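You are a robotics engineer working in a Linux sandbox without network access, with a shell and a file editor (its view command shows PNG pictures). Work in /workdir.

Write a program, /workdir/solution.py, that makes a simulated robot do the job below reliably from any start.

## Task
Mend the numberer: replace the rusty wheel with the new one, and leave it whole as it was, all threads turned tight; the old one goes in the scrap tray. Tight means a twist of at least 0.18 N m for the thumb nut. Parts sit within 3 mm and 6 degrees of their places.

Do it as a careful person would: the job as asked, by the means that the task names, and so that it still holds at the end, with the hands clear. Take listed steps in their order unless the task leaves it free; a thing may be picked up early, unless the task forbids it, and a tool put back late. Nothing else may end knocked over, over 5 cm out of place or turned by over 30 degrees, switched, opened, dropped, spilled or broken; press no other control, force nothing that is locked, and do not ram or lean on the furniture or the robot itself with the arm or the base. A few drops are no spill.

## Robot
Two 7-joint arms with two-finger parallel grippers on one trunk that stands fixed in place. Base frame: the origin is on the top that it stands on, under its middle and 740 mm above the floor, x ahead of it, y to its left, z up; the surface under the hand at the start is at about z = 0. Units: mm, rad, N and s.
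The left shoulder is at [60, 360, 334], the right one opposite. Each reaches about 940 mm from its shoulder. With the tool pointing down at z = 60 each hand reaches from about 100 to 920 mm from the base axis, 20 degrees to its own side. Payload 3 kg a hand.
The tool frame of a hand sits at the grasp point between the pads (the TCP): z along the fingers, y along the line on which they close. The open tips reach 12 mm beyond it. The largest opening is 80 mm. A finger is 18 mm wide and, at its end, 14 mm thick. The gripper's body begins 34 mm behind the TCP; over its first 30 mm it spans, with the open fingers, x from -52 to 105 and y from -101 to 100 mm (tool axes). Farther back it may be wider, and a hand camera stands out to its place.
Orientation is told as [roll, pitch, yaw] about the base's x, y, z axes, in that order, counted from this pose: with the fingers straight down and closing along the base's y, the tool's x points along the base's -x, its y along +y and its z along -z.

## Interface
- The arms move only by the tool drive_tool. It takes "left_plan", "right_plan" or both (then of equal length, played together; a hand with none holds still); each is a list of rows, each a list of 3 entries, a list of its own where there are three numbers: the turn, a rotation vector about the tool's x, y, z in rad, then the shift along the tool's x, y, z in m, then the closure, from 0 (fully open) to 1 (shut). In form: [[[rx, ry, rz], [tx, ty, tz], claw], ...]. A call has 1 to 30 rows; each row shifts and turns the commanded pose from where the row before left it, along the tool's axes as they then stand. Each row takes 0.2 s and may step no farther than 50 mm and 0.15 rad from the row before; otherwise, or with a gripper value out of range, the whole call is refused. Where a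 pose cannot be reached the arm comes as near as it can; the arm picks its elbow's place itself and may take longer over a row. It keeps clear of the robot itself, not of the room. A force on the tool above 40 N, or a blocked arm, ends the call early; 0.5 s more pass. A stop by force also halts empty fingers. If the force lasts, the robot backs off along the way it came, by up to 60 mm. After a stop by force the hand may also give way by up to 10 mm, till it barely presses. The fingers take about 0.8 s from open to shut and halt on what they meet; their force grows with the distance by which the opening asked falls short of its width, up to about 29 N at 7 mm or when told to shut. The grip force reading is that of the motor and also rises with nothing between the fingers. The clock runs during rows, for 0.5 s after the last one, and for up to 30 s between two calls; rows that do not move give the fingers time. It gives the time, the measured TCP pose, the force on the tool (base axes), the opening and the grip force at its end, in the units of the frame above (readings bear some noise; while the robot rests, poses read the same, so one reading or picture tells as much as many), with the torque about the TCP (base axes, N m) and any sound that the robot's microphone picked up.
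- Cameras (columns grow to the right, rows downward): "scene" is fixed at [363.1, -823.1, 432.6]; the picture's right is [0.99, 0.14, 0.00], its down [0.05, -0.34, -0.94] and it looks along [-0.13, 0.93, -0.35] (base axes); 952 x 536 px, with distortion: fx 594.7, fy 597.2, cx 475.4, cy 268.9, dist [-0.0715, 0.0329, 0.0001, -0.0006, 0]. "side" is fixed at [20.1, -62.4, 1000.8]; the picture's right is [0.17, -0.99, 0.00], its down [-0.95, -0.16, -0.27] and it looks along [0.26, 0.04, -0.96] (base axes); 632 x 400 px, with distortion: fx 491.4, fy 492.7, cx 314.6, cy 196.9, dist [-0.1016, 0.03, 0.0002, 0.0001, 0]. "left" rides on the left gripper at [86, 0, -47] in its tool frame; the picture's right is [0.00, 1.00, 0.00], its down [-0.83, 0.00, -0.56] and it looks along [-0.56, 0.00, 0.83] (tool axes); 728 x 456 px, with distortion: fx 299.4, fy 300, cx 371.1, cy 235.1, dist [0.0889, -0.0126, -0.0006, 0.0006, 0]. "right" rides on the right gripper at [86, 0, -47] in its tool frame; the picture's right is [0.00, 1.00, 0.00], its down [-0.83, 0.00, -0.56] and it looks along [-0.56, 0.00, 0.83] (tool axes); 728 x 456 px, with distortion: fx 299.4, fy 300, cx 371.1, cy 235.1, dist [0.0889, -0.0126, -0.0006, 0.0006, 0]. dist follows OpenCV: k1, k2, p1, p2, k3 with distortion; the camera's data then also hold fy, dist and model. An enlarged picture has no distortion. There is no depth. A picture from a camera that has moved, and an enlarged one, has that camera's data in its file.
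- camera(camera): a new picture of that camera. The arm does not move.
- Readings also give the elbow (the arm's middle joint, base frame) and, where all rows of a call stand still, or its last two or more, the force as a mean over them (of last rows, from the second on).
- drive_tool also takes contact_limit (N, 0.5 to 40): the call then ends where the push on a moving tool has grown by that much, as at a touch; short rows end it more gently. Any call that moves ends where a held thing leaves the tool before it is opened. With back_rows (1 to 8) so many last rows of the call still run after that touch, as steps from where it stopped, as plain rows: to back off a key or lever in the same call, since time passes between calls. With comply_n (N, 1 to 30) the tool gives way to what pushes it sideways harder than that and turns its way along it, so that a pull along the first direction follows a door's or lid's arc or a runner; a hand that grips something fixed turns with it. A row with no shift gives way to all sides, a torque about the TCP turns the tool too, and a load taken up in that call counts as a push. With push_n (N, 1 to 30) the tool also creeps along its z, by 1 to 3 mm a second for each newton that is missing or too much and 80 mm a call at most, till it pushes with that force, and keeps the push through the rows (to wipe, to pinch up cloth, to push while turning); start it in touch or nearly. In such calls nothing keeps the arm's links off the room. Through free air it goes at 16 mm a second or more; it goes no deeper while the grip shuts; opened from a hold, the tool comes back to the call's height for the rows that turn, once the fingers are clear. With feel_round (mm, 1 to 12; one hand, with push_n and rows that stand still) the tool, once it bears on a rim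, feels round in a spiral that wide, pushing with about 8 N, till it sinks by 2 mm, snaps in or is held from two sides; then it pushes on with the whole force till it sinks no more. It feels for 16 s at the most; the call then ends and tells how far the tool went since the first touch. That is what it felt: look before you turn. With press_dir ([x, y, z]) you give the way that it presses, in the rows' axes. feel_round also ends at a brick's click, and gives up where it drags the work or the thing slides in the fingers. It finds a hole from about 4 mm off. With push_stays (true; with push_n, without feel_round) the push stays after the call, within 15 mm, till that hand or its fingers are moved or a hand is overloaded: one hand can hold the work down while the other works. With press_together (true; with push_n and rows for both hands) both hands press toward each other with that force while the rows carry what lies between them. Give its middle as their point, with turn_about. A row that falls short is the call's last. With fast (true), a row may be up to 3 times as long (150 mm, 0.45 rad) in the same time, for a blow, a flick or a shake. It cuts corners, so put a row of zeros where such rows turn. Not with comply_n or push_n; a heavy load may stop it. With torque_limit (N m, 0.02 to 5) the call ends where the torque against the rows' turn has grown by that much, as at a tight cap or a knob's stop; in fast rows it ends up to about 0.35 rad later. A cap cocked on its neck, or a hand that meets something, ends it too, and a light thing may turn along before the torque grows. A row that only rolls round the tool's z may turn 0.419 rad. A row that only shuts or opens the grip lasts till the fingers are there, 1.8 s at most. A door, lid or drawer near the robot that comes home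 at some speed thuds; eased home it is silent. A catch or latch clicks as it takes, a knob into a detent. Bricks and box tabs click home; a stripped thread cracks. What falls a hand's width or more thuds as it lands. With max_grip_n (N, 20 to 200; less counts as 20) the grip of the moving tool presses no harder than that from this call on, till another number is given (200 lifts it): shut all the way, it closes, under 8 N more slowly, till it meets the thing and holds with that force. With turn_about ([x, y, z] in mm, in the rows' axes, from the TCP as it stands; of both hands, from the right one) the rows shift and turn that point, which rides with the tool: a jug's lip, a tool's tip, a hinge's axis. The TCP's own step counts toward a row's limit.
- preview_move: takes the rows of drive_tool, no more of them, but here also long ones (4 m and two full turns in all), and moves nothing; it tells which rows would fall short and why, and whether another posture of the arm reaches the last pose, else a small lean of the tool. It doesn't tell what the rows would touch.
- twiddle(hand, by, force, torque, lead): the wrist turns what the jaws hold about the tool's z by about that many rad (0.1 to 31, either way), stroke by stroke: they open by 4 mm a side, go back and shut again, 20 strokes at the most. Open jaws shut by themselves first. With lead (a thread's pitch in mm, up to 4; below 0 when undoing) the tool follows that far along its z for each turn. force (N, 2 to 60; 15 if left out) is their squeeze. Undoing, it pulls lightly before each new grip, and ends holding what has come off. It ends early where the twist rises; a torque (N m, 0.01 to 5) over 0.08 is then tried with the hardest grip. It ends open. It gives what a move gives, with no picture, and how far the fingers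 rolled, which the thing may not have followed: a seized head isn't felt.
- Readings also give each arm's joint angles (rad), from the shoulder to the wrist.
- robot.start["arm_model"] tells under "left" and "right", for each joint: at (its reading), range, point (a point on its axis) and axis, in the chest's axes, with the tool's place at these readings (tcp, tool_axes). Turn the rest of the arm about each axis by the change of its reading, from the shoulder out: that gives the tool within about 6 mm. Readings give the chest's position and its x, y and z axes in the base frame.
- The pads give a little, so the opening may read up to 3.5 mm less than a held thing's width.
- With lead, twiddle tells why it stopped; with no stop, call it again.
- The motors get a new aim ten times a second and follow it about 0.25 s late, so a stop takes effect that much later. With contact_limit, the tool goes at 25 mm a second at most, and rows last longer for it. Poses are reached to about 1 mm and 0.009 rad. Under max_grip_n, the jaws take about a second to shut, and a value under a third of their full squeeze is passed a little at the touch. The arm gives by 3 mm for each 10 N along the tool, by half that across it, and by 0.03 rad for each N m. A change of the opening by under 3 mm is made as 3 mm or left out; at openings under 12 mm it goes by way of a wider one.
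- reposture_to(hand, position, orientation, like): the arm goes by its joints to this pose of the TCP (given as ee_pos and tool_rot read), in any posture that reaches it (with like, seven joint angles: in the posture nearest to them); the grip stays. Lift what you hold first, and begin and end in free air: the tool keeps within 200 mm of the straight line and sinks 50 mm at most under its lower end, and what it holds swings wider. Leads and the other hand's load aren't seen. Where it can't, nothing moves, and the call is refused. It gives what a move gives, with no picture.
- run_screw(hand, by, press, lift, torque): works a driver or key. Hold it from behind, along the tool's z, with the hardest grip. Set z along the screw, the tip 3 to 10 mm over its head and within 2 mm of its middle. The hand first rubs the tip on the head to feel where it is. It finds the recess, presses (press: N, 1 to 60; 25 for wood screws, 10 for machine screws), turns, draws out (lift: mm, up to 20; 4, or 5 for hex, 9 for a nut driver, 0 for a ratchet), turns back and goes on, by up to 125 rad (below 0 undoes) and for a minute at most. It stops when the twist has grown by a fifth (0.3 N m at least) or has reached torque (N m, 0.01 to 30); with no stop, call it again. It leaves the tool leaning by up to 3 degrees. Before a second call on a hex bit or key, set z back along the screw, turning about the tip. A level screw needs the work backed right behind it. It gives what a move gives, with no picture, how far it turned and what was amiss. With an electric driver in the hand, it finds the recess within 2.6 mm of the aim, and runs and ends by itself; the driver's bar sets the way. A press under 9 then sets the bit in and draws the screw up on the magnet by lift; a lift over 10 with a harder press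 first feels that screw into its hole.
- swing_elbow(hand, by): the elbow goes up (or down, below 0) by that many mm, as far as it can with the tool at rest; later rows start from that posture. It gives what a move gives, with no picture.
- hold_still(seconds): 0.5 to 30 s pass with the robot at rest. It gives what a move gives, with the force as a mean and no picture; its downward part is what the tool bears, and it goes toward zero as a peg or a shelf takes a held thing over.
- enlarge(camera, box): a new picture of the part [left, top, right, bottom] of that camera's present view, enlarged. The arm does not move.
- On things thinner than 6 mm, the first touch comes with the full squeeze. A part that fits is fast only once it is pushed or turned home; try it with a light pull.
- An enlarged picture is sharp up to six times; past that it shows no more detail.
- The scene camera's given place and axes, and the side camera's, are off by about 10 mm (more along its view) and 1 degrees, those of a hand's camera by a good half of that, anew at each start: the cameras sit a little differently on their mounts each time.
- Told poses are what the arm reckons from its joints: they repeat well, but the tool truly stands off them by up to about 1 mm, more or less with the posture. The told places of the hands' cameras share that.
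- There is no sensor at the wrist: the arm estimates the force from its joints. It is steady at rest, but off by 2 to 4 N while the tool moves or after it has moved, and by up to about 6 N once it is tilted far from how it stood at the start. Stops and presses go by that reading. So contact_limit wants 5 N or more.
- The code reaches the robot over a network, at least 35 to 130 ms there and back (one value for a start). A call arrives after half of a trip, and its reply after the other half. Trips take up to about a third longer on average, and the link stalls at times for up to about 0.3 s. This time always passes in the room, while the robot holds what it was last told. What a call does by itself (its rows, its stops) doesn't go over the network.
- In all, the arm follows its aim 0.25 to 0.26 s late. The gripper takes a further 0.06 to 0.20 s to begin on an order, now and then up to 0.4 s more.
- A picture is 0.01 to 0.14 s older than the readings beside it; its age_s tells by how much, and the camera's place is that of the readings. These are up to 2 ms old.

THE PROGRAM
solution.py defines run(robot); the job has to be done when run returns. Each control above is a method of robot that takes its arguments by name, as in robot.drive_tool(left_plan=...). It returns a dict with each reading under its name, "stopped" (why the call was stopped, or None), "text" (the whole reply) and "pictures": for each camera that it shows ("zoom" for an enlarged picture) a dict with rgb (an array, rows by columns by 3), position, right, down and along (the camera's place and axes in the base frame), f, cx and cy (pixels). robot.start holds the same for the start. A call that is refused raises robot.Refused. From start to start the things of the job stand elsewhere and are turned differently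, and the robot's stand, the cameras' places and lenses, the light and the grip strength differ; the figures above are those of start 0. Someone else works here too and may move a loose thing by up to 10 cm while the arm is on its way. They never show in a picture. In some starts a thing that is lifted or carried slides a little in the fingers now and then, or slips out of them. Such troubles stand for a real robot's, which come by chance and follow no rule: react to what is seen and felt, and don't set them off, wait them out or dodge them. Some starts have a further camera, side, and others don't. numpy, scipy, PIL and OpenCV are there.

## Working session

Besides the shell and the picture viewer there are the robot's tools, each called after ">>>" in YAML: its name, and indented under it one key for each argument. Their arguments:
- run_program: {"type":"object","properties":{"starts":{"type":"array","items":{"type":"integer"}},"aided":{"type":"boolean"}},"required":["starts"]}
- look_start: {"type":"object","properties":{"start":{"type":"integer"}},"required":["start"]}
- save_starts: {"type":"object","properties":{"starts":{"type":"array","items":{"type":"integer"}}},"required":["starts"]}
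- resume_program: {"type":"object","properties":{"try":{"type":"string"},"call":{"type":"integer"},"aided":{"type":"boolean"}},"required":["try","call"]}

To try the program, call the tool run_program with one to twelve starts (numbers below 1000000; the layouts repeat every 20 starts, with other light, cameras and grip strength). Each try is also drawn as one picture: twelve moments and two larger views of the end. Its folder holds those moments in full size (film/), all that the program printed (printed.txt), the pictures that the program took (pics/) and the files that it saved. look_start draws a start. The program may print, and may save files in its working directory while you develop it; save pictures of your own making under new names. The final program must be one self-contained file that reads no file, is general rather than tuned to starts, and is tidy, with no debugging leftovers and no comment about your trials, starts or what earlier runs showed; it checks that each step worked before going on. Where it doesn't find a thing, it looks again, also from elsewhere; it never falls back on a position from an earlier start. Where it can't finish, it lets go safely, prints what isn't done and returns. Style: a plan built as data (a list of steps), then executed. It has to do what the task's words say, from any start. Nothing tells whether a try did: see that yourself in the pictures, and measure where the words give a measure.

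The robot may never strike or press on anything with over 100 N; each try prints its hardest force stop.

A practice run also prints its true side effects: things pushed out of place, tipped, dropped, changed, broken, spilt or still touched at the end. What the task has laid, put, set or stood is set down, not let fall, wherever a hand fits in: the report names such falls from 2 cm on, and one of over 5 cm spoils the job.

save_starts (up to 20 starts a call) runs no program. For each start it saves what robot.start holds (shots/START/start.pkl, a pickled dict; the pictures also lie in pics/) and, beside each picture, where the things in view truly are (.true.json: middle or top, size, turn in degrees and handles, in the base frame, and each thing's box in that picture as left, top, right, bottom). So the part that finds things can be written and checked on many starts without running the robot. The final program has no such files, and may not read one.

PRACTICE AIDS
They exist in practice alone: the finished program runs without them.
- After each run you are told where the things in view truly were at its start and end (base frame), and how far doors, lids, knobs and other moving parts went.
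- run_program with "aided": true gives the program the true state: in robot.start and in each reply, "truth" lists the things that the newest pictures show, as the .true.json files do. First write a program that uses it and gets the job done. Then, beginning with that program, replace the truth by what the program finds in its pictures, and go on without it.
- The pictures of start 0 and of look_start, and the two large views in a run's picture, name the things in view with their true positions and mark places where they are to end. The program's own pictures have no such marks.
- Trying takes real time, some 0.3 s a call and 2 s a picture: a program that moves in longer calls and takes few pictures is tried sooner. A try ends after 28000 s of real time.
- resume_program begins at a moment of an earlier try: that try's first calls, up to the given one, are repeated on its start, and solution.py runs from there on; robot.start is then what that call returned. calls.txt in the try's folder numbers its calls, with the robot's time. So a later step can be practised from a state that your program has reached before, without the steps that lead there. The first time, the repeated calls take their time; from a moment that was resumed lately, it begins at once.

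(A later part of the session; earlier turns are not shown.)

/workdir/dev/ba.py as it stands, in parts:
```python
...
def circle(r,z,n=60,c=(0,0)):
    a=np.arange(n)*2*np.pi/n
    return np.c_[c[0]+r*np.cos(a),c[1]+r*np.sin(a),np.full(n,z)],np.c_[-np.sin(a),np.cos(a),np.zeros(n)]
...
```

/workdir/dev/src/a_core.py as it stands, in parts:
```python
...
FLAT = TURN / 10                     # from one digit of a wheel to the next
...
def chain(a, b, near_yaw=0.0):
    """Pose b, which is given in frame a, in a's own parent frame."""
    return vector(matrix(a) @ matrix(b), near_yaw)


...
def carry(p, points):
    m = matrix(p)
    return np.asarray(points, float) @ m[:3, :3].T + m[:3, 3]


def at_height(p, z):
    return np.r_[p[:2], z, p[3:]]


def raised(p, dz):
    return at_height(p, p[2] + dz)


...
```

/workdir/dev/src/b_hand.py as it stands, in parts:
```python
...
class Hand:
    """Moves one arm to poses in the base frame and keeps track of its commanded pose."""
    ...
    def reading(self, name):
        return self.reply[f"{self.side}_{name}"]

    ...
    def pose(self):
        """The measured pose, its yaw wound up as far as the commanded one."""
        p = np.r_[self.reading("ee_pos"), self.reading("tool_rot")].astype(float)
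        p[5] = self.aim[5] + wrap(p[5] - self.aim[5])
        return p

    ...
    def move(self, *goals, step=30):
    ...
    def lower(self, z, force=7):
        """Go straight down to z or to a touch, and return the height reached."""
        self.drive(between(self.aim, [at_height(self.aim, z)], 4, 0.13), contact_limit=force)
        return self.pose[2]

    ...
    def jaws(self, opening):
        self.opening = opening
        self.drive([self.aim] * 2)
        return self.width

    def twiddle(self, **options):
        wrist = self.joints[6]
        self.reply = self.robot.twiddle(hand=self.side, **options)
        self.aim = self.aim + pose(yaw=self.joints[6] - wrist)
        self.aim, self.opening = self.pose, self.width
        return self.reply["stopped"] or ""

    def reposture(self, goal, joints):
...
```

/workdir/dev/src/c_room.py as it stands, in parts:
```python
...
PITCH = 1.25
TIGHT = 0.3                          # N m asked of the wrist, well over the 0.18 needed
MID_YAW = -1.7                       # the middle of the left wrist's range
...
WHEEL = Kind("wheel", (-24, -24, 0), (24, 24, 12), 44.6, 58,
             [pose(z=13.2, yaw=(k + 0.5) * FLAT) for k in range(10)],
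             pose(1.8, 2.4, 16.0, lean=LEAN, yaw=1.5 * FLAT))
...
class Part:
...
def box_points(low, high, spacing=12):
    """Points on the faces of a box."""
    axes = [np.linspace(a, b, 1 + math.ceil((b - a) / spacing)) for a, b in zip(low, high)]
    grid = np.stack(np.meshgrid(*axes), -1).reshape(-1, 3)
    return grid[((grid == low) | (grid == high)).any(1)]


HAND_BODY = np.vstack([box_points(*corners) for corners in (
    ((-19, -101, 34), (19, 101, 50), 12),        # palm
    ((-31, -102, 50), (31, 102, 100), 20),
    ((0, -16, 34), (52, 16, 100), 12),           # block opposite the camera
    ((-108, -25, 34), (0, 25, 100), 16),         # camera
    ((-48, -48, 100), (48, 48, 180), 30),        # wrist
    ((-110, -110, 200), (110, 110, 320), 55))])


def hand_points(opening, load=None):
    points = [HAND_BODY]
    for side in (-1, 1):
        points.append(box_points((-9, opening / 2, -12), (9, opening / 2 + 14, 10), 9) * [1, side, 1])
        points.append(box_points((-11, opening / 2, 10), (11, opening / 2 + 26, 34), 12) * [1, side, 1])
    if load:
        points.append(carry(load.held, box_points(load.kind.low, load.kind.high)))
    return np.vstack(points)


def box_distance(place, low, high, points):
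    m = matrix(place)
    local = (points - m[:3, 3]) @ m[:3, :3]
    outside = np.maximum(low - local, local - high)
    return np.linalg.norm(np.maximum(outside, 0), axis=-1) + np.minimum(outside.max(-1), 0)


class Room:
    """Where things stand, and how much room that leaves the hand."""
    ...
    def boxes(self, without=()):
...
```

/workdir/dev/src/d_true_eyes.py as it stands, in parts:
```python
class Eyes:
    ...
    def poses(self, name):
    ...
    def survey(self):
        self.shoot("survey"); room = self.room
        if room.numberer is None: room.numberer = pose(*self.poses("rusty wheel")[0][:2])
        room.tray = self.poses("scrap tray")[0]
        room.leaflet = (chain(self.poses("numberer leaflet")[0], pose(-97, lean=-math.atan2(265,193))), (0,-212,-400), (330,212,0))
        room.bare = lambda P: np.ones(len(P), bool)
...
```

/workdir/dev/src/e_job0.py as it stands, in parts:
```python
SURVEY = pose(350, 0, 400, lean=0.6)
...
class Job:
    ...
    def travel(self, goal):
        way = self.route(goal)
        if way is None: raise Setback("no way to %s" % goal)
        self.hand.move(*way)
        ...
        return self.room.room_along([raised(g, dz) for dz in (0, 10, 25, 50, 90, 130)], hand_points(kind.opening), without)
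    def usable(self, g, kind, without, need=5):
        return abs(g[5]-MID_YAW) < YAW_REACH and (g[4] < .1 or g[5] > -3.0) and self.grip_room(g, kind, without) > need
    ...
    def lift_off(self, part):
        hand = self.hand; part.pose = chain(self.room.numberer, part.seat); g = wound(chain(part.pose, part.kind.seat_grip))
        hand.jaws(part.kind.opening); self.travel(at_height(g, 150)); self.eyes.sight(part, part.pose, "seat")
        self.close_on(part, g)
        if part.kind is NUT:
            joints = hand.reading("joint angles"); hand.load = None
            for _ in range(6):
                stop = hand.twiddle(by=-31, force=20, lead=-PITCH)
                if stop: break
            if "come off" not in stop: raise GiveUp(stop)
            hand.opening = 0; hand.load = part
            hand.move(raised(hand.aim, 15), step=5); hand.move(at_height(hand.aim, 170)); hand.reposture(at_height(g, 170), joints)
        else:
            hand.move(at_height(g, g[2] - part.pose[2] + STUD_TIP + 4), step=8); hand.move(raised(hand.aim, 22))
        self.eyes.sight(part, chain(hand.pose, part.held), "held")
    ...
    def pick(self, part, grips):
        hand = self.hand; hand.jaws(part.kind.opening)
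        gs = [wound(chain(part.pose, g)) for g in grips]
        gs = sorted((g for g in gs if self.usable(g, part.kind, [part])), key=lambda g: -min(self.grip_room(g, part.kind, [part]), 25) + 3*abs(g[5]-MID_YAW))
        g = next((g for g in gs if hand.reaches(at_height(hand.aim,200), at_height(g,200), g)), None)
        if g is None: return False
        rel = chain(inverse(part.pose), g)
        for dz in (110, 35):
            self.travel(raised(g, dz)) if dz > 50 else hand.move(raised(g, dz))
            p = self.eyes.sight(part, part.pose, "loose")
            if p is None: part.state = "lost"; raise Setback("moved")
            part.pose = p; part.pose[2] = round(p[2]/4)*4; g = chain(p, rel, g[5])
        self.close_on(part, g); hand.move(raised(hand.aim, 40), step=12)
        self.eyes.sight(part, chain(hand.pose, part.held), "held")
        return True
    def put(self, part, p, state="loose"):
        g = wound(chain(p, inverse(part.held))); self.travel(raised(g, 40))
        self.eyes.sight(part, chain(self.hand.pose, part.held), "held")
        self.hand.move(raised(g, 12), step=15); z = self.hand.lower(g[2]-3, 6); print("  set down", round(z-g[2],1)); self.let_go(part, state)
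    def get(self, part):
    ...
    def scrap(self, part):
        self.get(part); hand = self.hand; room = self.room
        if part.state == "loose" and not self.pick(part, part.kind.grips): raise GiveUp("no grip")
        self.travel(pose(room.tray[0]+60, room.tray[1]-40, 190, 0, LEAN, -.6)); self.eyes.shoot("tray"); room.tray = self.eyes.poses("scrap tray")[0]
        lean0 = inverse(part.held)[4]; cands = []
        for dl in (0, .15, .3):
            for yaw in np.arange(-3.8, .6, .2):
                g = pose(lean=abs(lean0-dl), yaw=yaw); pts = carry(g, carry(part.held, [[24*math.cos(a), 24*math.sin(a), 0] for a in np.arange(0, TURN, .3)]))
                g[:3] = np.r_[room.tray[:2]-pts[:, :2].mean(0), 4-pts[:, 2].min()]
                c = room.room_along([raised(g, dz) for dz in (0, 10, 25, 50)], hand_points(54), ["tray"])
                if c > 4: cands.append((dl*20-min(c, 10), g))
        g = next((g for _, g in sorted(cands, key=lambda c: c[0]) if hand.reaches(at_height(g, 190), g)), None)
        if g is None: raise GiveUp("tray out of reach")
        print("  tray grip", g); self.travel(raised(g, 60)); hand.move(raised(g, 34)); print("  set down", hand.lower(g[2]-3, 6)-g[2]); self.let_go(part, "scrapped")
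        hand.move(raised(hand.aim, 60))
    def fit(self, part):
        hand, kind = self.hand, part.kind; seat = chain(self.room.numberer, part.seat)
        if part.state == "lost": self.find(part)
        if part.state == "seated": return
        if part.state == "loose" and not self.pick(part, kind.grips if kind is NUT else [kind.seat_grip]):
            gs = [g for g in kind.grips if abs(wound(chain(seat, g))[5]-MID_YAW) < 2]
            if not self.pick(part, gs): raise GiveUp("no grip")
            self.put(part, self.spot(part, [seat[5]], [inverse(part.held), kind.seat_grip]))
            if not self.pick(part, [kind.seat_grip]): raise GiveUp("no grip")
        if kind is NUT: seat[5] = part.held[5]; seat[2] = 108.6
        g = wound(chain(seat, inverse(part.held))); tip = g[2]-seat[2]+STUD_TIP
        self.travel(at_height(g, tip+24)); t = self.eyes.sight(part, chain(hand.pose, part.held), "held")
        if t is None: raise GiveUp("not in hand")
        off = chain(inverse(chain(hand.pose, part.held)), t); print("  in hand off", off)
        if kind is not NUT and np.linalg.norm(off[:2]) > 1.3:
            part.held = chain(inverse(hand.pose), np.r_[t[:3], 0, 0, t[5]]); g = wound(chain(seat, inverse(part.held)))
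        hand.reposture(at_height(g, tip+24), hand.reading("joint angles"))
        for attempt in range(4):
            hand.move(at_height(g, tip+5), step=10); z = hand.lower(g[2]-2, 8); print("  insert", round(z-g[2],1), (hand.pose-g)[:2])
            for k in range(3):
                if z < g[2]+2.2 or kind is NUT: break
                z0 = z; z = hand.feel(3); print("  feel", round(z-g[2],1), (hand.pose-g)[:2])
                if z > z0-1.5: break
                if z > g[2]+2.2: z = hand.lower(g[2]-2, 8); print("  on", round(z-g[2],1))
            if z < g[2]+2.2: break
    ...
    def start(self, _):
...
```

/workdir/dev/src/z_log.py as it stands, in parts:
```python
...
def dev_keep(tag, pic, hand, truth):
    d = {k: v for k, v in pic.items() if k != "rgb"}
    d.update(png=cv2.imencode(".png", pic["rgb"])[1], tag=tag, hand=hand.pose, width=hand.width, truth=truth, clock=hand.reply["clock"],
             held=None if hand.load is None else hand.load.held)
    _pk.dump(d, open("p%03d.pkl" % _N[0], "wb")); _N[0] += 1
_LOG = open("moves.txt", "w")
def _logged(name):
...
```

View /workdir/runs/016_start3/film.png

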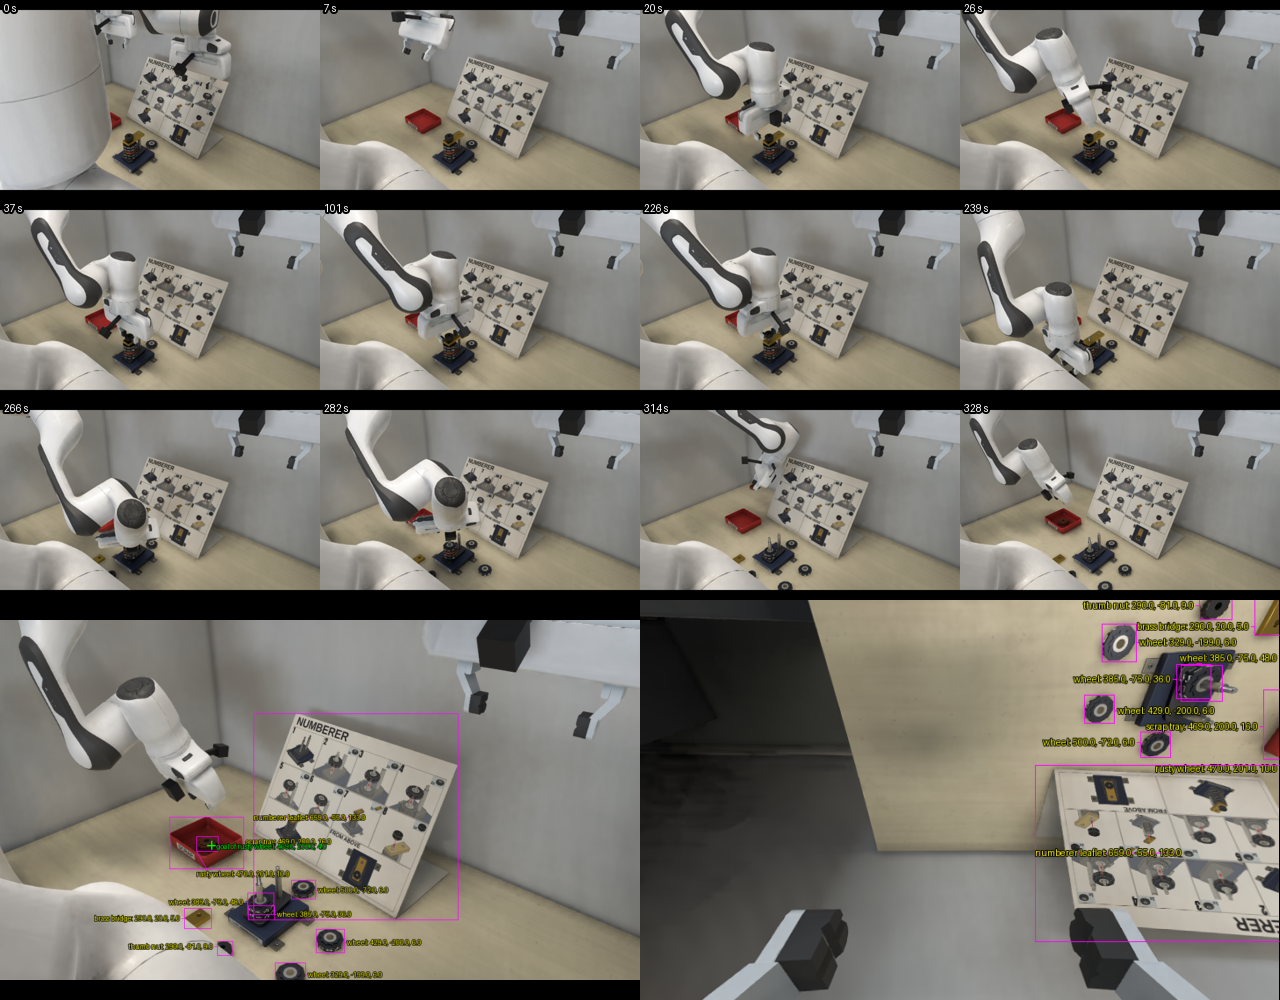

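```bash
cd /workdir; for s in 2 4 6; do grep -B1 "'torque'\]" runs/016_start$s/moves.txt | head -1 | grep -o "\[(\[.*"; python3 - <<EOF
import pickle,glob
p=pickle.load(open(sorted(glob.glob('runs/016_start$s/p*.pkl'))[-1],'rb')); print([t['yaw'] for t in p['truth'] if 'nut' in t['name']], len(glob.glob('runs/016_start$s/p*.pkl')))
EOF
done; grep -c . runs/016_start2/moves.txt; grep -h "'torque'\]" runs/016_start2/moves.txt | cut -c1-250
```

```text
[([335.0, -75.0, 116.0], -120.0, 0)]
[-141.0] 75
[([335.0, -75.0, 116.0], -60.0, 0)]
[-86.0] 75
[([335.0, -75.0, 116.0], -120.0, 0)]
[-143.0] 75
163
541.6 twiddle ['by', 'force', 'lead', 'torque'] [335.3  -74.9  119.9    0.    -0.01  -5.08] err [0. 0. 0.] [0. 0. 0.] F [2.2, 1.2, -0.6] w 45.1  [('fingers rolled', 20.769), ('strokes', 7)] 
604.4 twiddle ['by', 'force', 'lead', 'torque'] [335.   -74.6  118.1   -0.02  -0.01  -5.09] err [0. 0. 0.] [0. 0. 0.] F [0.5, 0.8, -1.8] w 45.1  [('fingers rolled', 15.708), ('strokes', 6)] 
629.0 twiddle ['by', 'force', 'lead', 'torque'] [335.   -75.   118.1    0.     0.02  -2.83] err [0. 0. 0.] [0. 0. 0.] F [1.9, 1.1, 0.0] w 44.8 the twist at the wrist rose to the torque asked for [('fingers rolled', 1.501), ('strokes', 3)] 
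```

```bash
cd /workdir/dev/src && cat a_core.py b_hand.py c_room.py > /tmp/t.py && cat >> /tmp/t.py <<'EOF'
import pickle
class R: start=pickle.load(open('/workdir/shots/3/start.pkl','rb'))
room=Room(R); room.numberer=pose(385,-75); room.tray=pose(469,200,yaw=-1.6)
room.leaflet=(chain(pose(659,-55,yaw=math.radians(-4)), pose(-97, lean=-math.atan2(265,193))), (0,-212,-400), (330,212,0))
room.parts=[Part('w',WHEEL,pose(z=30+12*k)) for k in range(2)]+[Part('w',WHEEL,None,'loose',pose(429,-200))]
p=pose(500,-72,yaw=math.radians(62+270))
for lean in (0,.3,.66):
  for k in range(10):
    g=chain(p,pose(z=13.2 if lean==0 else 16,lean=lean,yaw=(k+.5)*FLAT),MID_YAW)
    pts=np.vstack([carry(raised(g,dz),hand_points(58)) for dz in (0,10,25,50,90,130)])
    d=[box_distance(*b,pts).min() for b in room.boxes()]
    print('%.1f:%.0f(%d)'%(g[5],min(d),np.argmin(d)),end=' ')
  print()
EOF
python3 /tmp/t.py
```

```text
-0.2:-5(8) 0.5:-3(8) 1.1:-7(4) -4.6:-7(4) -3.9:-7(4) -3.3:-12(14) -2.7:-9(14) -2.1:-7(4) -1.4:-7(4) -0.8:-7(4) 
-0.2:0(6) 0.5:-8(14) 1.1:-10(14) -4.6:-8(4) -3.9:-8(4) -3.3:-5(6) -2.7:-0(6) -2.1:-8(4) -1.4:-11(14) -0.8:-7(14) 
-0.2:-68(14) 0.5:-80(14) 1.1:-39(14) -4.6:-13(4) -3.9:-11(4) -3.3:-13(4) -2.7:-13(4) -2.1:-13(4) -1.4:-20(14) -0.8:-74(14) 
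```

```bash
cd /workdir/dev/src && cat a_core.py b_hand.py c_room.py z_log.py > /workdir/solution.py && cat >> /workdir/solution.py <<'EOF'
def run(robot):
    h,o=Hand(robot,'left'),Hand(robot,'right')
    h.move(at_height(h.aim,420),pose(300,100,420)); o.move(at_height(o.aim,420),pose(300,-330,420))
    o.move(pose(300,-230,330,0,0,-math.pi/2)); o.move(pose(300,-200,330,0,-.97,-math.pi/2))
    for yaw in (0,-math.pi/2):
        h.move(pose(300,100,300,yaw=yaw)); h.jaws(58)
        r=robot.enlarge(camera='right',box=[160,100,580,360]); dev_keep('h',r['pictures']['zoom'],h,None)
EOF
```

```text
(no output)
```

>>> run_program:
  starts: [3]

```text
start 3: the program crashed; ended at 11 s after 4 calls; force stops 0; side effects: none; picture: runs/017_start3/film.png
truly, at the start (base frame, mm): wheel middle [385.0, -75.0, 36.0], turned -90.0 degrees; wheel middle [385.0, -75.0, 48.0], turned -90.0 degrees; wheel middle [500.0, -72.0, 6.0], turned 62.0 degrees; wheel middle [385.0, -75.0, 72.0], turned -90.0 degrees; wheel middle [385.0, -75.0, 84.0], turned -90.0 degrees; brass bridge middle [406.0, -75.0, 96.0], turned -90.0 degrees; thumb nut middle [385.0, -75.0, 108.0], turned -90.0 degrees; rusty wheel middle [385.0, -75.0, 60.0], turned -90.0 degrees; scrap tray top [469.0, 200.0, 4.0], turned -92.0 degrees; numberer leaflet middle [659.0, -55.0, 133.0], turned -94.0 degrees; scrap tray middle [469.0, 200.0, 16.0], turned -92.0 degrees
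truly, at the end (base frame, mm): wheel middle [385.0, -75.0, 36.0], turned -90.0 degrees; wheel middle [385.0, -75.0, 48.0], turned -90.0 degrees; wheel middle [500.0, -72.0, 6.0], turned 62.0 degrees; wheel middle [385.0, -75.0, 72.0], turned -90.0 degrees; wheel middle [385.0, -75.0, 84.0], turned -90.0 degrees; brass bridge middle [406.0, -75.0, 96.0], turned -90.0 degrees; thumb nut middle [385.0, -75.0, 108.0], turned -90.0 degrees; rusty wheel middle [385.0, -75.0, 60.0], turned -90.0 degrees; scrap tray top [469.0, 200.0, 4.0], turned -92.0 degrees
Traceback (most recent call last):
  File "solution.py", line 346, in run
    o.move(pose(300,-230,330,0,0,-math.pi/2)); o.move(pose(300,-200,330,0,-.97,-math.pi/2))
                                               ~~~~~~^^^^^^^^^^^^^^^^^^^^^^^^^^^^^^^^^^^^^^
  File "solution.py", line 164, in move
    raise Setback("the arm fell short of a pose")
<run_path>.Setback: the arm fell short of a pose
```

```bash
cd /workdir/dev/src && cat a_core.py b_hand.py c_room.py z_log.py > /workdir/solution.py && cat >> /workdir/solution.py <<'EOF'
def run(robot):
    h,o=Hand(robot,'left'),Hand(robot,'right')
    o.move(at_height(o.aim,480),pose(380,-450,480),pose(250,-600,480)); h.move(at_height(h.aim,420),pose(300,-250,420))
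    for yaw in (0,-math.pi/2):
        h.move(pose(300,-330,200,yaw=yaw)); h.jaws(58)
        r=robot.enlarge(camera='scene',box=[200,0,760,350]); dev_keep('h',r['pictures']['zoom'],h,None)
    h.move(pose(300,-330,300,yaw=0),pose(300,100,300))
    r=robot.enlarge(camera='scene',box=[480,150,952,500]); dev_keep('l',r['pictures']['zoom'],h,None)
EOF
cat > /workdir/dev/ds.py <<'EOF'
import pickle,cv2,glob,numpy as np
def load(f):
    p=pickle.load(open(f,'rb')); p['rgb']=cv2.imdecode(p.pop('png'),1); return p
def pics(run,tag=''):
    out=[]
    for f in sorted(glob.glob('/workdir/runs/%s/p[0-9]*.pkl'%run)):
        p=pickle.load(open(f,'rb'))
        if p['tag'].startswith(tag): p['rgb']=cv2.imdecode(p.pop('png'),1); p['file']=f; out.append(p)
    return out
def sheet(ims,name='/workdir/dev/m.png',cols=3,w=520):
    ims=[cv2.resize(i,(w,int(i.shape[0]*w/i.shape[1])),interpolation=cv2.INTER_AREA) for i in ims]
    h=max(i.shape[0] for i in ims); W=np.zeros((h*((len(ims)+cols-1)//cols),cols*w,3),np.uint8)
    for k,i in enumerate(ims): W[k//cols*h:k//cols*h+i.shape[0],k%cols*w:k%cols*w+w]=i if i.ndim==3 else i[...,None]
    cv2.imwrite(name,W[...,::-1])
def dots(im,uv,c=(0,255,0),r=1):
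    for u in uv:
        if np.all(np.abs(u)<5000): cv2.circle(im,(int(u[0]*8),int(u[1]*8)),int(8*r),c,-1,cv2.LINE_AA,3)
    return im
EOF
```

```text
(no output)
```

>>> run_program:
  starts: [0]
  aided: true

```text
start 0: the program ran to its end; ended at 24 s after 10 calls; force stops 0; side effects: none; picture: runs/018_start0/film.png
truly, at the start (base frame, mm): wheel middle [285.0, -75.0, 36.0], turned -90.0 degrees; wheel middle [285.0, -75.0, 48.0], turned -90.0 degrees; wheel middle [285.0, 45.0, 6.0], turned 158.0 degrees; wheel middle [285.0, -75.0, 72.0], turned -90.0 degrees; wheel middle [285.0, -75.0, 84.0], turned -90.0 degrees; brass bridge middle [306.0, -75.0, 96.0], turned -90.0 degrees; thumb nut middle [285.0, -75.0, 108.0], turned -90.0 degrees; rusty wheel middle [285.0, -75.0, 60.0], turned -90.0 degrees; scrap tray top [368.0, 188.0, 4.0], turned -61.0 degrees; numberer leaflet middle [553.0, -175.0, 133.0], turned -91.0 degrees; scrap tray middle [368.0, 188.0, 16.0], turned -61.0 degrees
truly, at the end (base frame, mm): wheel middle [285.0, -75.0, 36.0], turned -90.0 degrees; wheel middle [285.0, -75.0, 48.0], turned -90.0 degrees; wheel middle [285.0, 45.0, 6.0], turned 158.0 degrees; wheel middle [285.0, -75.0, 72.0], turned -90.0 degrees; wheel middle [285.0, -75.0, 84.0], turned -90.0 degrees; brass bridge middle [306.0, -75.0, 96.0], turned -90.0 degrees; thumb nut middle [285.0, -75.0, 108.0], turned -90.0 degrees; rusty wheel middle [285.0, -75.0, 60.0], turned -90.0 degrees; scrap tray top [368.0, 188.0, 4.0], turned -61.0 degrees; scrap tray middle [368.0, 188.0, 16.0], turned -61.0 degrees; numberer leaflet middle [553.0, -175.0, 133.0], turned -91.0 degrees
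```

```bash
cd /workdir/dev/src && cat a_core.py b_hand.py c_room.py > /tmp/t.py && cat >> /tmp/t.py <<'EOF'
import sys; sys.path.insert(0,'/workdir/dev')
from ds import *
def pj(p,P):
    d=np.asarray(P)-p['position']; return np.c_[p['cx']+p['f']*(d@p['right'])/(d@p['along']),p['cy']+p['f']*(d@p['down'])/(d@p['along'])]
ims=[]
for k,p in enumerate(pics('018_start0')):
    im=p['rgb'].copy()
    if k<2:
        a,b=np.meshgrid(np.arange(-120,121,20.),np.arange(-6,240,20.)); a=a.ravel(); b=b.ravel()
        dots(im,pj(p,carry(p['hand'],np.c_[a,0*a,b] if k==0 else np.c_[0*a,a,b])),(255,0,0),1.5); dots(im,pj(p,[p['hand'][:3]]),(0,255,0),3)
    else:
        L=pose(553,-175,yaw=math.radians(-1)); dots(im,pj(p,carry(L,box_points((-96.5,-210,0),(96.5,-209.9,265),12))),(255,0,0),1)
    ims.append(im)
sheet(ims,cols=2,w=780)
EOF
python3 /tmp/t.py
```

```text
(no output)
```

View /workdir/dev/m.png

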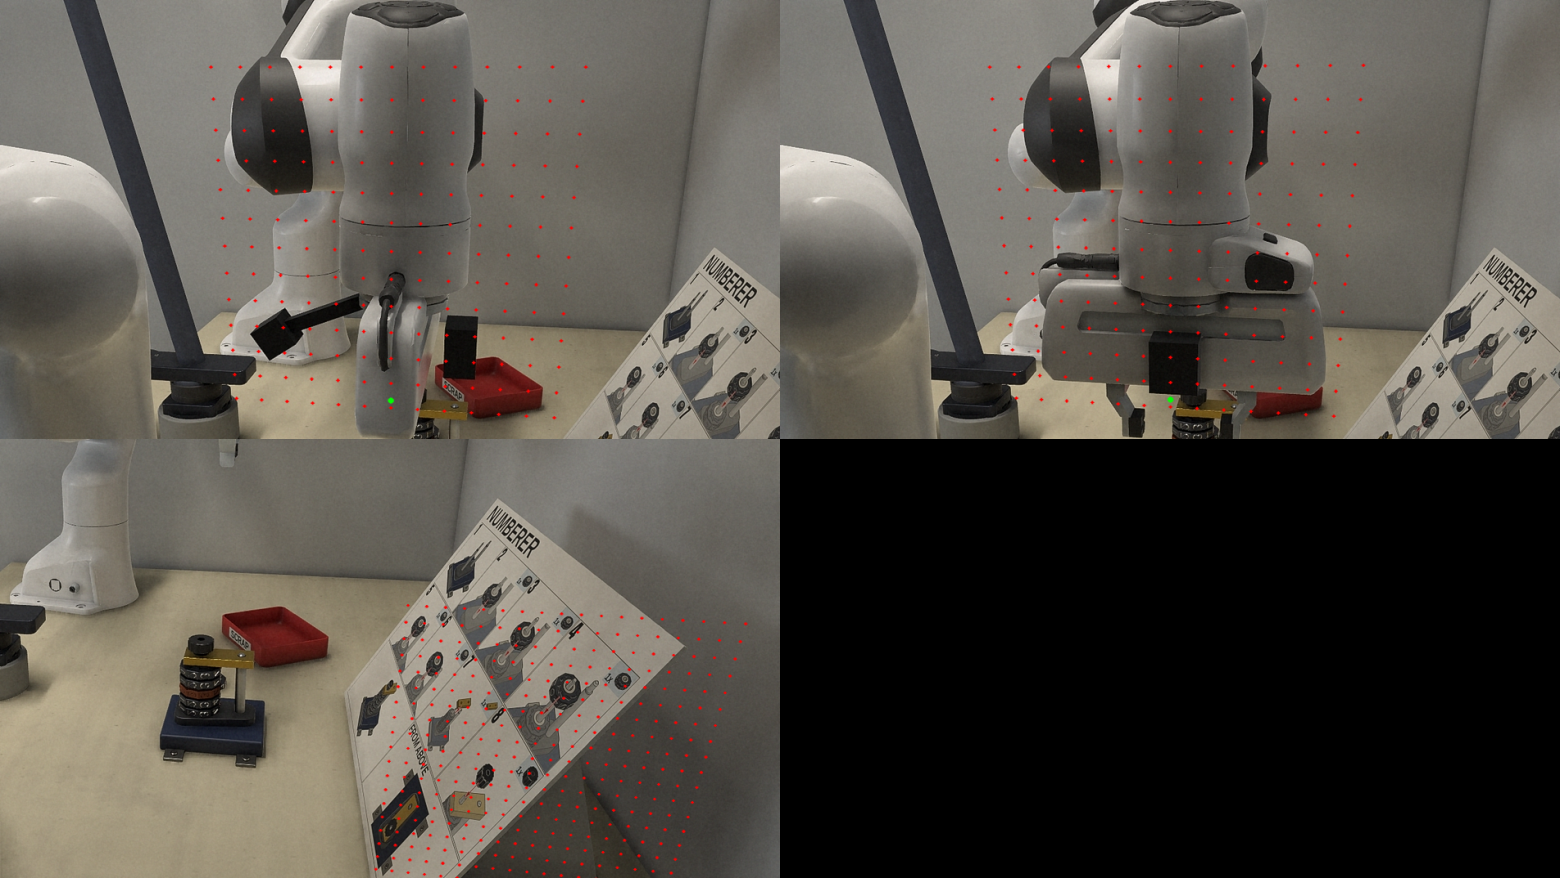

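```bash
cd /workdir/dev/src && python3 - <<'EOF'
s=open('c_room.py').read()
a=s.index("HAND_BODY ="); b=s.index("def hand_points")
s=s[:a]+'''HAND_BODY = np.vstack([box_points(*corners) for corners in (
    ((-19, -101, 34), (19, 101, 50), 12),        # palm
    ((-27, -102, 50), (27, 102, 105), 20),
    ((28, -17, 34), (52, 17, 82), 12),           # block opposite the camera
    ((-101, -20, 40), (-80, 20, 60), 12),        # camera
    ((-110, -20, 60), (-72, 20, 85), 14),
    ((-72, -8, 62), (-27, 8, 95), 14),
    ((-70, -70, 105), (70, 70, 165), 30),        # wrist
    ((-100, -100, 185), (100, 100, 300), 50))])


'''+s[b:]
open('c_room.py','w').write(s)
s=open('b_hand.py').read()
s=s.replace("[at_height(self.aim, z)], 4, 0.13)","[at_height(self.aim, z)], 2, 0.13)")
open('b_hand.py','w').write(s)
s=open('d_true_eyes.py').read()
s=s.replace('''        room.leaflet = (chain(self.poses("numberer leaflet")[0], pose(-97, lean=-math.atan2(265,193))), (0,-212,-400), (330,212,0))''',
'''        self.truth = self.truth + [t for t in self.robot.start["truth"] if "leaflet" in t["name"]]
        room.leaflet = (chain(self.poses("numberer leaflet")[0], pose(-97, lean=-math.pi/3)), (0,-212,-400), (310,212,0))''')
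open('d_true_eyes.py','w').write(s)
s=open('e_job0.py').read()
s=s.replace("        hand.move(raised(hand.aim, 60))\n","        hand.move(raised(hand.aim, 60)); self.travel(pose(*SURVEY[:2], 200, 0, 0, -1.))\n")
s=s.replace("hand.move(raised(g, 12), step=15)","hand.move(raised(g, 8), step=15)")
s=s.replace('''            if not self.pick(part, gs): raise''','''            if not self.pick(part, gs + [g + [0,0,1.2,0,.2,0] for g in gs]): raise''')
s=s.replace("+ 3*abs(g[5]-MID_YAW))","+ 3*abs(g[5]-MID_YAW)+10*g[4])").replace("without, need=5","without, need=3")
s=s.replace('''            for _ in range(6):
                stop = hand.twiddle(by=31, force=20, lead=PITCH, torque=TIGHT)
                if stop: break
''','''            for _ in range(6):
                stop = hand.twiddle(by=31, force=20, lead=PITCH, torque=.1)
                if stop: break
            print("  snug:", stop, hand.aim); hand.jaws(44); hand.move(at_height(hand.aim, 150)); hand.reposture(at_height(g, 150), joints); hand.move(at_height(g, 130)); hand.lower(117)
            stop = hand.twiddle(by=2, force=20, torque=TIGHT)
''').replace('''hand.reposture(at_height(g, tip+24), hand.reading("joint angles"))''','''joints = hand.joints; hand.reposture(at_height(g, tip+24), joints)''')
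open('e_job0.py','w').write(s)
s=open('z_log.py').read()
s=s.replace('_LOG = open("moves.txt", "w")','''_LOG = open("moves.txt", "w"); _OUT = open("out.txt", "w"); _print = print
def print(*a, **k):
    if "file" in k: return _print(*a, **k)
    _print(*a, file=_OUT, flush=True); _print("#", *a, file=_LOG, flush=True)
    if str(a[0]).startswith(("GIVE", "SLIP", "SETB", "DONE", "Not", "Done", "Again")): _print(*a)''')
open('z_log.py','w').write(s)
EOF
cat a_core.py b_hand.py c_room.py d_true_eyes.py e_job0.py z_log.py > /workdir/solution.py
```

```text
(no output)
```

>>> run_program:
  starts: [23,25,27,8,9,10,11,12]
  aided: true

```text
start 23: the program ran to its end; ended at 344 s after 134 calls; force stops 0; side effects: none; picture: runs/019_start23/film.png
truly, at the start (base frame, mm): wheel middle [385.0, -75.0, 36.0], turned -90.0 degrees; wheel middle [385.0, -75.0, 48.0], turned -90.0 degrees; wheel middle [500.0, -72.0, 6.0], turned 62.0 degrees; wheel middle [385.0, -75.0, 72.0], turned -90.0 degrees; wheel middle [385.0, -75.0, 84.0], turned -90.0 degrees; brass bridge middle [406.0, -75.0, 96.0], turned -90.0 degrees; thumb nut middle [385.0, -75.0, 108.0], turned -90.0 degrees; rusty wheel middle [385.0, -75.0, 60.0], turned -90.0 degrees; scrap tray top [469.0, 200.0, 4.0], turned -92.0 degrees; scrap tray middle [469.0, 200.0, 16.0], turned -92.0 degrees; numberer leaflet middle [659.0, -55.0, 133.0], turned -94.0 degrees
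truly, at the end (base frame, mm): wheel middle [385.0, -75.0, 36.0], turned -90.0 degrees; wheel middle [385.0, -75.0, 48.0], turned -90.0 degrees; wheel middle [500.0, -72.0, 6.0], turned 62.0 degrees; wheel middle [290.0, -180.0, 6.0], turned -54.0 degrees; wheel middle [410.0, -199.0, 6.0], turned -90.0 degrees; brass bridge middle [290.0, 21.0, 5.0], turned -90.0 degrees; thumb nut middle [292.0, -80.0, 9.0], turned -92.0 degrees; rusty wheel middle [473.0, 202.0, 10.0], turned -147.0 degrees; scrap tray top [469.0, 200.0, 4.0], turned -92.0 degrees; scrap tray middle [469.0, 200.0, 16.0], turned -92.0 degrees; numberer leaflet middle [659.0, -55.0, 133.0], turned -94.0 degrees
GIVE UP no grip

start 25: the program ran to its end; ended at 637 s after 265 calls; force stops 0; side effects: none; picture: runs/019_start25/film.png
truly, at the start (base frame, mm): wheel middle [385.0, -75.0, 36.0], turned -90.0 degrees; wheel middle [385.0, -75.0, 48.0], turned -90.0 degrees; wheel middle [229.0, -129.0, 6.0], turned 16.0 degrees; wheel middle [385.0, -75.0, 72.0], turned -90.0 degrees; wheel middle [385.0, -75.0, 84.0], turned -90.0 degrees; brass bridge middle [406.0, -75.0, 96.0], turned -90.0 degrees; thumb nut middle [385.0, -75.0, 108.0], turned -90.0 degrees; rusty wheel middle [385.0, -75.0, 60.0], turned -90.0 degrees; scrap tray top [486.0, 193.0, 4.0], turned -53.0 degrees; numberer leaflet middle [660.0, -145.0, 133.0], turned -93.0 degrees; scrap tray middle [486.0, 193.0, 16.0], turned -53.0 degrees
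truly, at the end (base frame, mm): wheel middle [385.0, -75.0, 36.0], turned -90.0 degrees; wheel middle [385.0, -75.0, 48.0], turned -90.0 degrees; wheel middle [385.0, -75.0, 60.0], turned -90.0 degrees; wheel middle [385.0, -75.0, 72.0], turned -90.0 degrees; wheel middle [385.0, -75.0, 84.0], turned -90.0 degrees; brass bridge middle [406.0, -74.0, 96.0], turned -90.0 degrees; thumb nut middle [385.0, -75.0, 108.0], turned -115.0 degrees; rusty wheel middle [485.0, 195.0, 10.0], turned 36.0 degrees; scrap tray top [486.0, 193.0, 4.0], turned -53.0 degrees
DONE

start 27: the program ran to its end; ended at 668 s after 269 calls; force stops 0; side effects: none; picture: runs/019_start27/film.png
truly, at the start (base frame, mm): wheel middle [335.0, -75.0, 36.0], turned -90.0 degrees; wheel middle [335.0, -75.0, 48.0], turned -90.0 degrees; wheel middle [270.0, -228.0, 6.0], turned 45.0 degrees; wheel middle [335.0, -75.0, 72.0], turned -90.0 degrees; wheel middle [335.0, -75.0, 84.0], turned -90.0 degrees; brass bridge middle [356.0, -75.0, 96.0], turned -90.0 degrees; thumb nut middle [335.0, -75.0, 108.0], turned -90.0 degrees; rusty wheel middle [335.0, -75.0, 60.0], turned -90.0 degrees; scrap tray top [218.0, 212.0, 4.0], turned -87.0 degrees; numberer leaflet middle [571.0, -116.0, 133.0], turned -95.0 degrees
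truly, at the end (base frame, mm): wheel middle [335.0, -75.0, 36.0], turned -90.0 degrees; wheel middle [335.0, -75.0, 48.0], turned -90.0 degrees; wheel middle [335.0, -75.0, 60.0], turned -90.0 degrees; wheel middle [335.0, -75.0, 72.0], turned -90.0 degrees; wheel middle [335.0, -75.0, 84.0], turned -90.0 degrees; brass bridge middle [356.0, -74.0, 96.0], turned -90.0 degrees; thumb nut middle [335.0, -75.0, 108.0], turned -82.0 degrees; rusty wheel middle [218.0, 213.0, 10.0], turned 36.0 degrees; scrap tray top [218.0, 212.0, 4.0], turned -87.0 degrees; numberer leaflet middle [571.0, -116.0, 133.0], turned -95.0 degrees
DONE

start 8: the program ran to its end; ended at 402 s after 175 calls; force stops 0; side effects: none; picture: runs/019_start8/film.png
truly, at the start (base frame, mm): wheel middle [285.0, -75.0, 36.0], turned -90.0 degrees; wheel middle [285.0, -75.0, 48.0], turned -90.0 degrees; wheel middle [298.0, -181.0, 6.0], turned 133.0 degrees; wheel middle [285.0, -75.0, 72.0], turned -90.0 degrees; wheel middle [285.0, -75.0, 84.0], turned -90.0 degrees; brass bridge middle [306.0, -75.0, 96.0], turned -90.0 degrees; thumb nut middle [285.0, -75.0, 108.0], turned -90.0 degrees; rusty wheel middle [285.0, -75.0, 60.0], turned -90.0 degrees; scrap tray top [247.0, 258.0, 4.0], turned -93.0 degrees; numberer leaflet middle [569.0, -19.0, 133.0], turned -88.0 degrees
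truly, at the end (base frame, mm): wheel middle [285.0, -75.0, 36.0], turned -90.0 degrees; wheel middle [285.0, -75.0, 48.0], turned -90.0 degrees; wheel middle [310.0, -216.0, 6.0], turned -18.0 degrees; wheel middle [211.0, -239.0, 6.0], turned 18.0 degrees; wheel middle [410.0, -180.0, 6.0], turned -90.0 degrees; brass bridge middle [350.0, 61.0, 5.0], turned -90.0 degrees; thumb nut middle [190.0, -101.0, 9.0], turned 88.0 degrees; rusty wheel middle [243.0, 260.0, 10.0], turned 36.0 degrees; scrap tray top [247.0, 258.0, 4.0], turned -93.0 degrees; numberer leaflet middle [569.0, -19.0, 133.0], turned -88.0 degrees
SLIP the new wheel has left the fingers [ 310.8  -219.7    53.8    -0.      0.     -0.32] stopped in row 3 (left hand): the held thing left the tool; the commanded pose is now the measured one
SETBACK no way to [ 311.73 -218.45  126.     -0.      0.66   -0.94]
SETBACK no way to [ 311.73 -218.45  126.     -0.      0.66   -0.94]
SETBACK no way to [ 311.73 -218.45  126.     -0.      0.66   -0.94]
GIVE UP too many

start 9: the program ran to its end; ended at 662 s after 291 calls; force stops 0; side effects: none; picture: runs/019_start9/film.png
truly, at the start (base frame, mm): wheel middle [385.0, -75.0, 36.0], turned -90.0 degrees; wheel middle [385.0, -75.0, 48.0], turned -90.0 degrees; wheel middle [420.0, -253.0, 6.0], turned 101.0 degrees; wheel middle [385.0, -75.0, 72.0], turned -90.0 degrees; wheel middle [385.0, -75.0, 84.0], turned -90.0 degrees; brass bridge middle [406.0, -75.0, 96.0], turned -90.0 degrees; thumb nut middle [385.0, -75.0, 108.0], turned -90.0 degrees; rusty wheel middle [385.0, -75.0, 60.0], turned -90.0 degrees; scrap tray top [307.0, 196.0, 4.0], turned -72.0 degrees; numberer leaflet middle [635.0, -61.0, 133.0], turned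 -83.0 degrees; scrap tray middle [307.0, 196.0, 16.0], turned -72.0 degrees
truly, at the end (base frame, mm): wheel middle [385.0, -75.0, 36.0], turned -90.0 degrees; wheel middle [385.0, -75.0, 48.0], turned -90.0 degrees; wheel middle [385.0, -74.0, 60.0], turned -90.0 degrees; wheel middle [385.0, -75.0, 72.0], turned -90.0 degrees; wheel middle [385.0, -75.0, 84.0], turned -90.0 degrees; brass bridge middle [406.0, -75.0, 96.0], turned -90.0 degrees; thumb nut middle [385.0, -75.0, 108.0], turned -114.0 degrees; rusty wheel middle [305.0, 196.0, 10.0], turned 59.0 degrees; scrap tray top [307.0, 196.0, 4.0], turned -72.0 degrees; numberer leaflet middle [635.0, -61.0, 133.0], turned -83.0 degrees; scrap tray middle [307.0, 196.0, 16.0], turned -72.0 degrees
DONE

start 10: the program ran to its end; ended at 704 s after 301 calls; force stops 0; side effects: none; picture: runs/019_start10/film.png
truly, at the start (base frame, mm): wheel middle [335.0, -75.0, 36.0], turned -90.0 degrees; wheel middle [335.0, -75.0, 48.0], turned -90.0 degrees; wheel middle [199.0, -150.0, 6.0], turned 82.0 degrees; wheel middle [335.0, -75.0, 72.0], turned -90.0 degrees; wheel middle [335.0, -75.0, 84.0], turned -90.0 degrees; brass bridge middle [356.0, -75.0, 96.0], turned -90.0 degrees; thumb nut middle [335.0, -75.0, 108.0], turned -90.0 degrees; rusty wheel middle [335.0, -75.0, 60.0], turned -90.0 degrees; scrap tray top [336.0, 218.0, 4.0], turned -122.0 degrees; numberer leaflet middle [589.0, -114.0, 133.0], turned -101.0 degrees; scrap tray middle [336.0, 218.0, 16.0], turned -122.0 degrees
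truly, at the end (base frame, mm): wheel middle [335.0, -75.0, 36.0], turned -90.0 degrees; wheel middle [335.0, -75.0, 48.0], turned -90.0 degrees; wheel middle [335.0, -75.0, 60.0], turned -90.0 degrees; wheel middle [335.0, -75.0, 72.0], turned -90.0 degrees; wheel middle [335.0, -75.0, 84.0], turned -90.0 degrees; brass bridge middle [357.0, -74.0, 96.0], turned -90.0 degrees; thumb nut middle [335.0, -75.0, 108.0], turned -99.0 degrees; rusty wheel middle [333.0, 220.0, 10.0], turned 2.0 degrees; scrap tray top [336.0, 218.0, 4.0], turned -122.0 degrees; numberer leaflet middle [589.0, -114.0, 133.0], turned -101.0 degrees; scrap tray middle [336.0, 218.0, 16.0], turned -122.0 degrees
SETBACK moved
DONE

start 11: the program ran to its end; ended at 697 s after 323 calls; force stops 0; side effects: none; picture: runs/019_start11/film.png
truly, at the start (base frame, mm): wheel middle [385.0, -25.0, 36.0], turned -90.0 degrees; wheel middle [385.0, -25.0, 48.0], turned -90.0 degrees; wheel middle [274.0, -277.0, 6.0], turned 91.0 degrees; wheel middle [385.0, -25.0, 72.0], turned -90.0 degrees; wheel middle [385.0, -25.0, 84.0], turned -90.0 degrees; brass bridge middle [406.0, -25.0, 96.0], turned -90.0 degrees; thumb nut middle [385.0, -25.0, 108.0], turned -90.0 degrees; rusty wheel middle [385.0, -25.0, 60.0], turned -90.0 degrees; scrap tray top [351.0, 306.0, 4.0], turned -90.0 degrees; numberer leaflet middle [582.0, 97.0, 133.0], turned -93.0 degrees
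truly, at the end (base frame, mm): wheel middle [385.0, -25.0, 36.0], turned -90.0 degrees; wheel middle [385.0, -25.0, 48.0], turned -90.0 degrees; wheel middle [385.0, -25.0, 60.0], turned -90.0 degrees; wheel middle [385.0, -25.0, 72.0], turned -90.0 degrees; wheel middle [385.0, -25.0, 84.0], turned -90.0 degrees; brass bridge middle [406.0, -24.0, 96.0], turned -90.0 degrees; thumb nut middle [385.0, -25.0, 108.0], turned -112.0 degrees; rusty wheel middle [348.0, 308.0, 10.0], turned 36.0 degrees; scrap tray top [351.0, 306.0, 4.0], turned -90.0 degrees; numberer leaflet middle [582.0, 97.0, 133.0], turned -93.0 degrees
SETBACK moved
DONE

start 12: the program ran to its end; ended at 334 s after 134 calls; force stops 0; side effects: none; picture: runs/019_start12/film.png
truly, at the start (base frame, mm): wheel middle [285.0, -25.0, 36.0], turned -90.0 degrees; wheel middle [285.0, -25.0, 48.0], turned -90.0 degrees; wheel middle [150.0, -210.0, 6.0], turned 15.0 degrees; wheel middle [285.0, -25.0, 72.0], turned -90.0 degrees; wheel middle [285.0, -25.0, 84.0], turned -90.0 degrees; brass bridge middle [306.0, -25.0, 96.0], turned -90.0 degrees; thumb nut middle [285.0, -25.0, 108.0], turned -90.0 degrees; rusty wheel middle [285.0, -25.0, 60.0], turned -90.0 degrees; scrap tray top [413.0, 299.0, 4.0], turned -102.0 degrees; numberer leaflet middle [511.0, -110.0, 133.0], turned -77.0 degrees; scrap tray middle [413.0, 299.0, 16.0], turned -102.0 degrees
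truly, at the end (base frame, mm): wheel middle [285.0, -25.0, 36.0], turned -90.0 degrees; wheel middle [285.0, -25.0, 48.0], turned -90.0 degrees; wheel middle [150.0, -210.0, 6.0], turned 15.0 degrees; wheel middle [350.0, 160.0, 6.0], turned -126.0 degrees; wheel middle [290.0, -160.0, 6.0], turned -54.0 degrees; brass bridge middle [270.0, 100.0, 5.0], turned -126.0 degrees; thumb nut middle [191.0, -100.0, 9.0], turned -92.0 degrees; rusty wheel middle [410.0, 301.0, 10.0], turned 25.0 degrees; scrap tray top [413.0, 299.0, 4.0], turned -102.0 degrees; numberer leaflet middle [511.0, -110.0, 133.0], turned -77.0 degrees; scrap tray middle [413.0, 299.0, 16.0], turned -102.0 degrees
GIVE UP no grip
```

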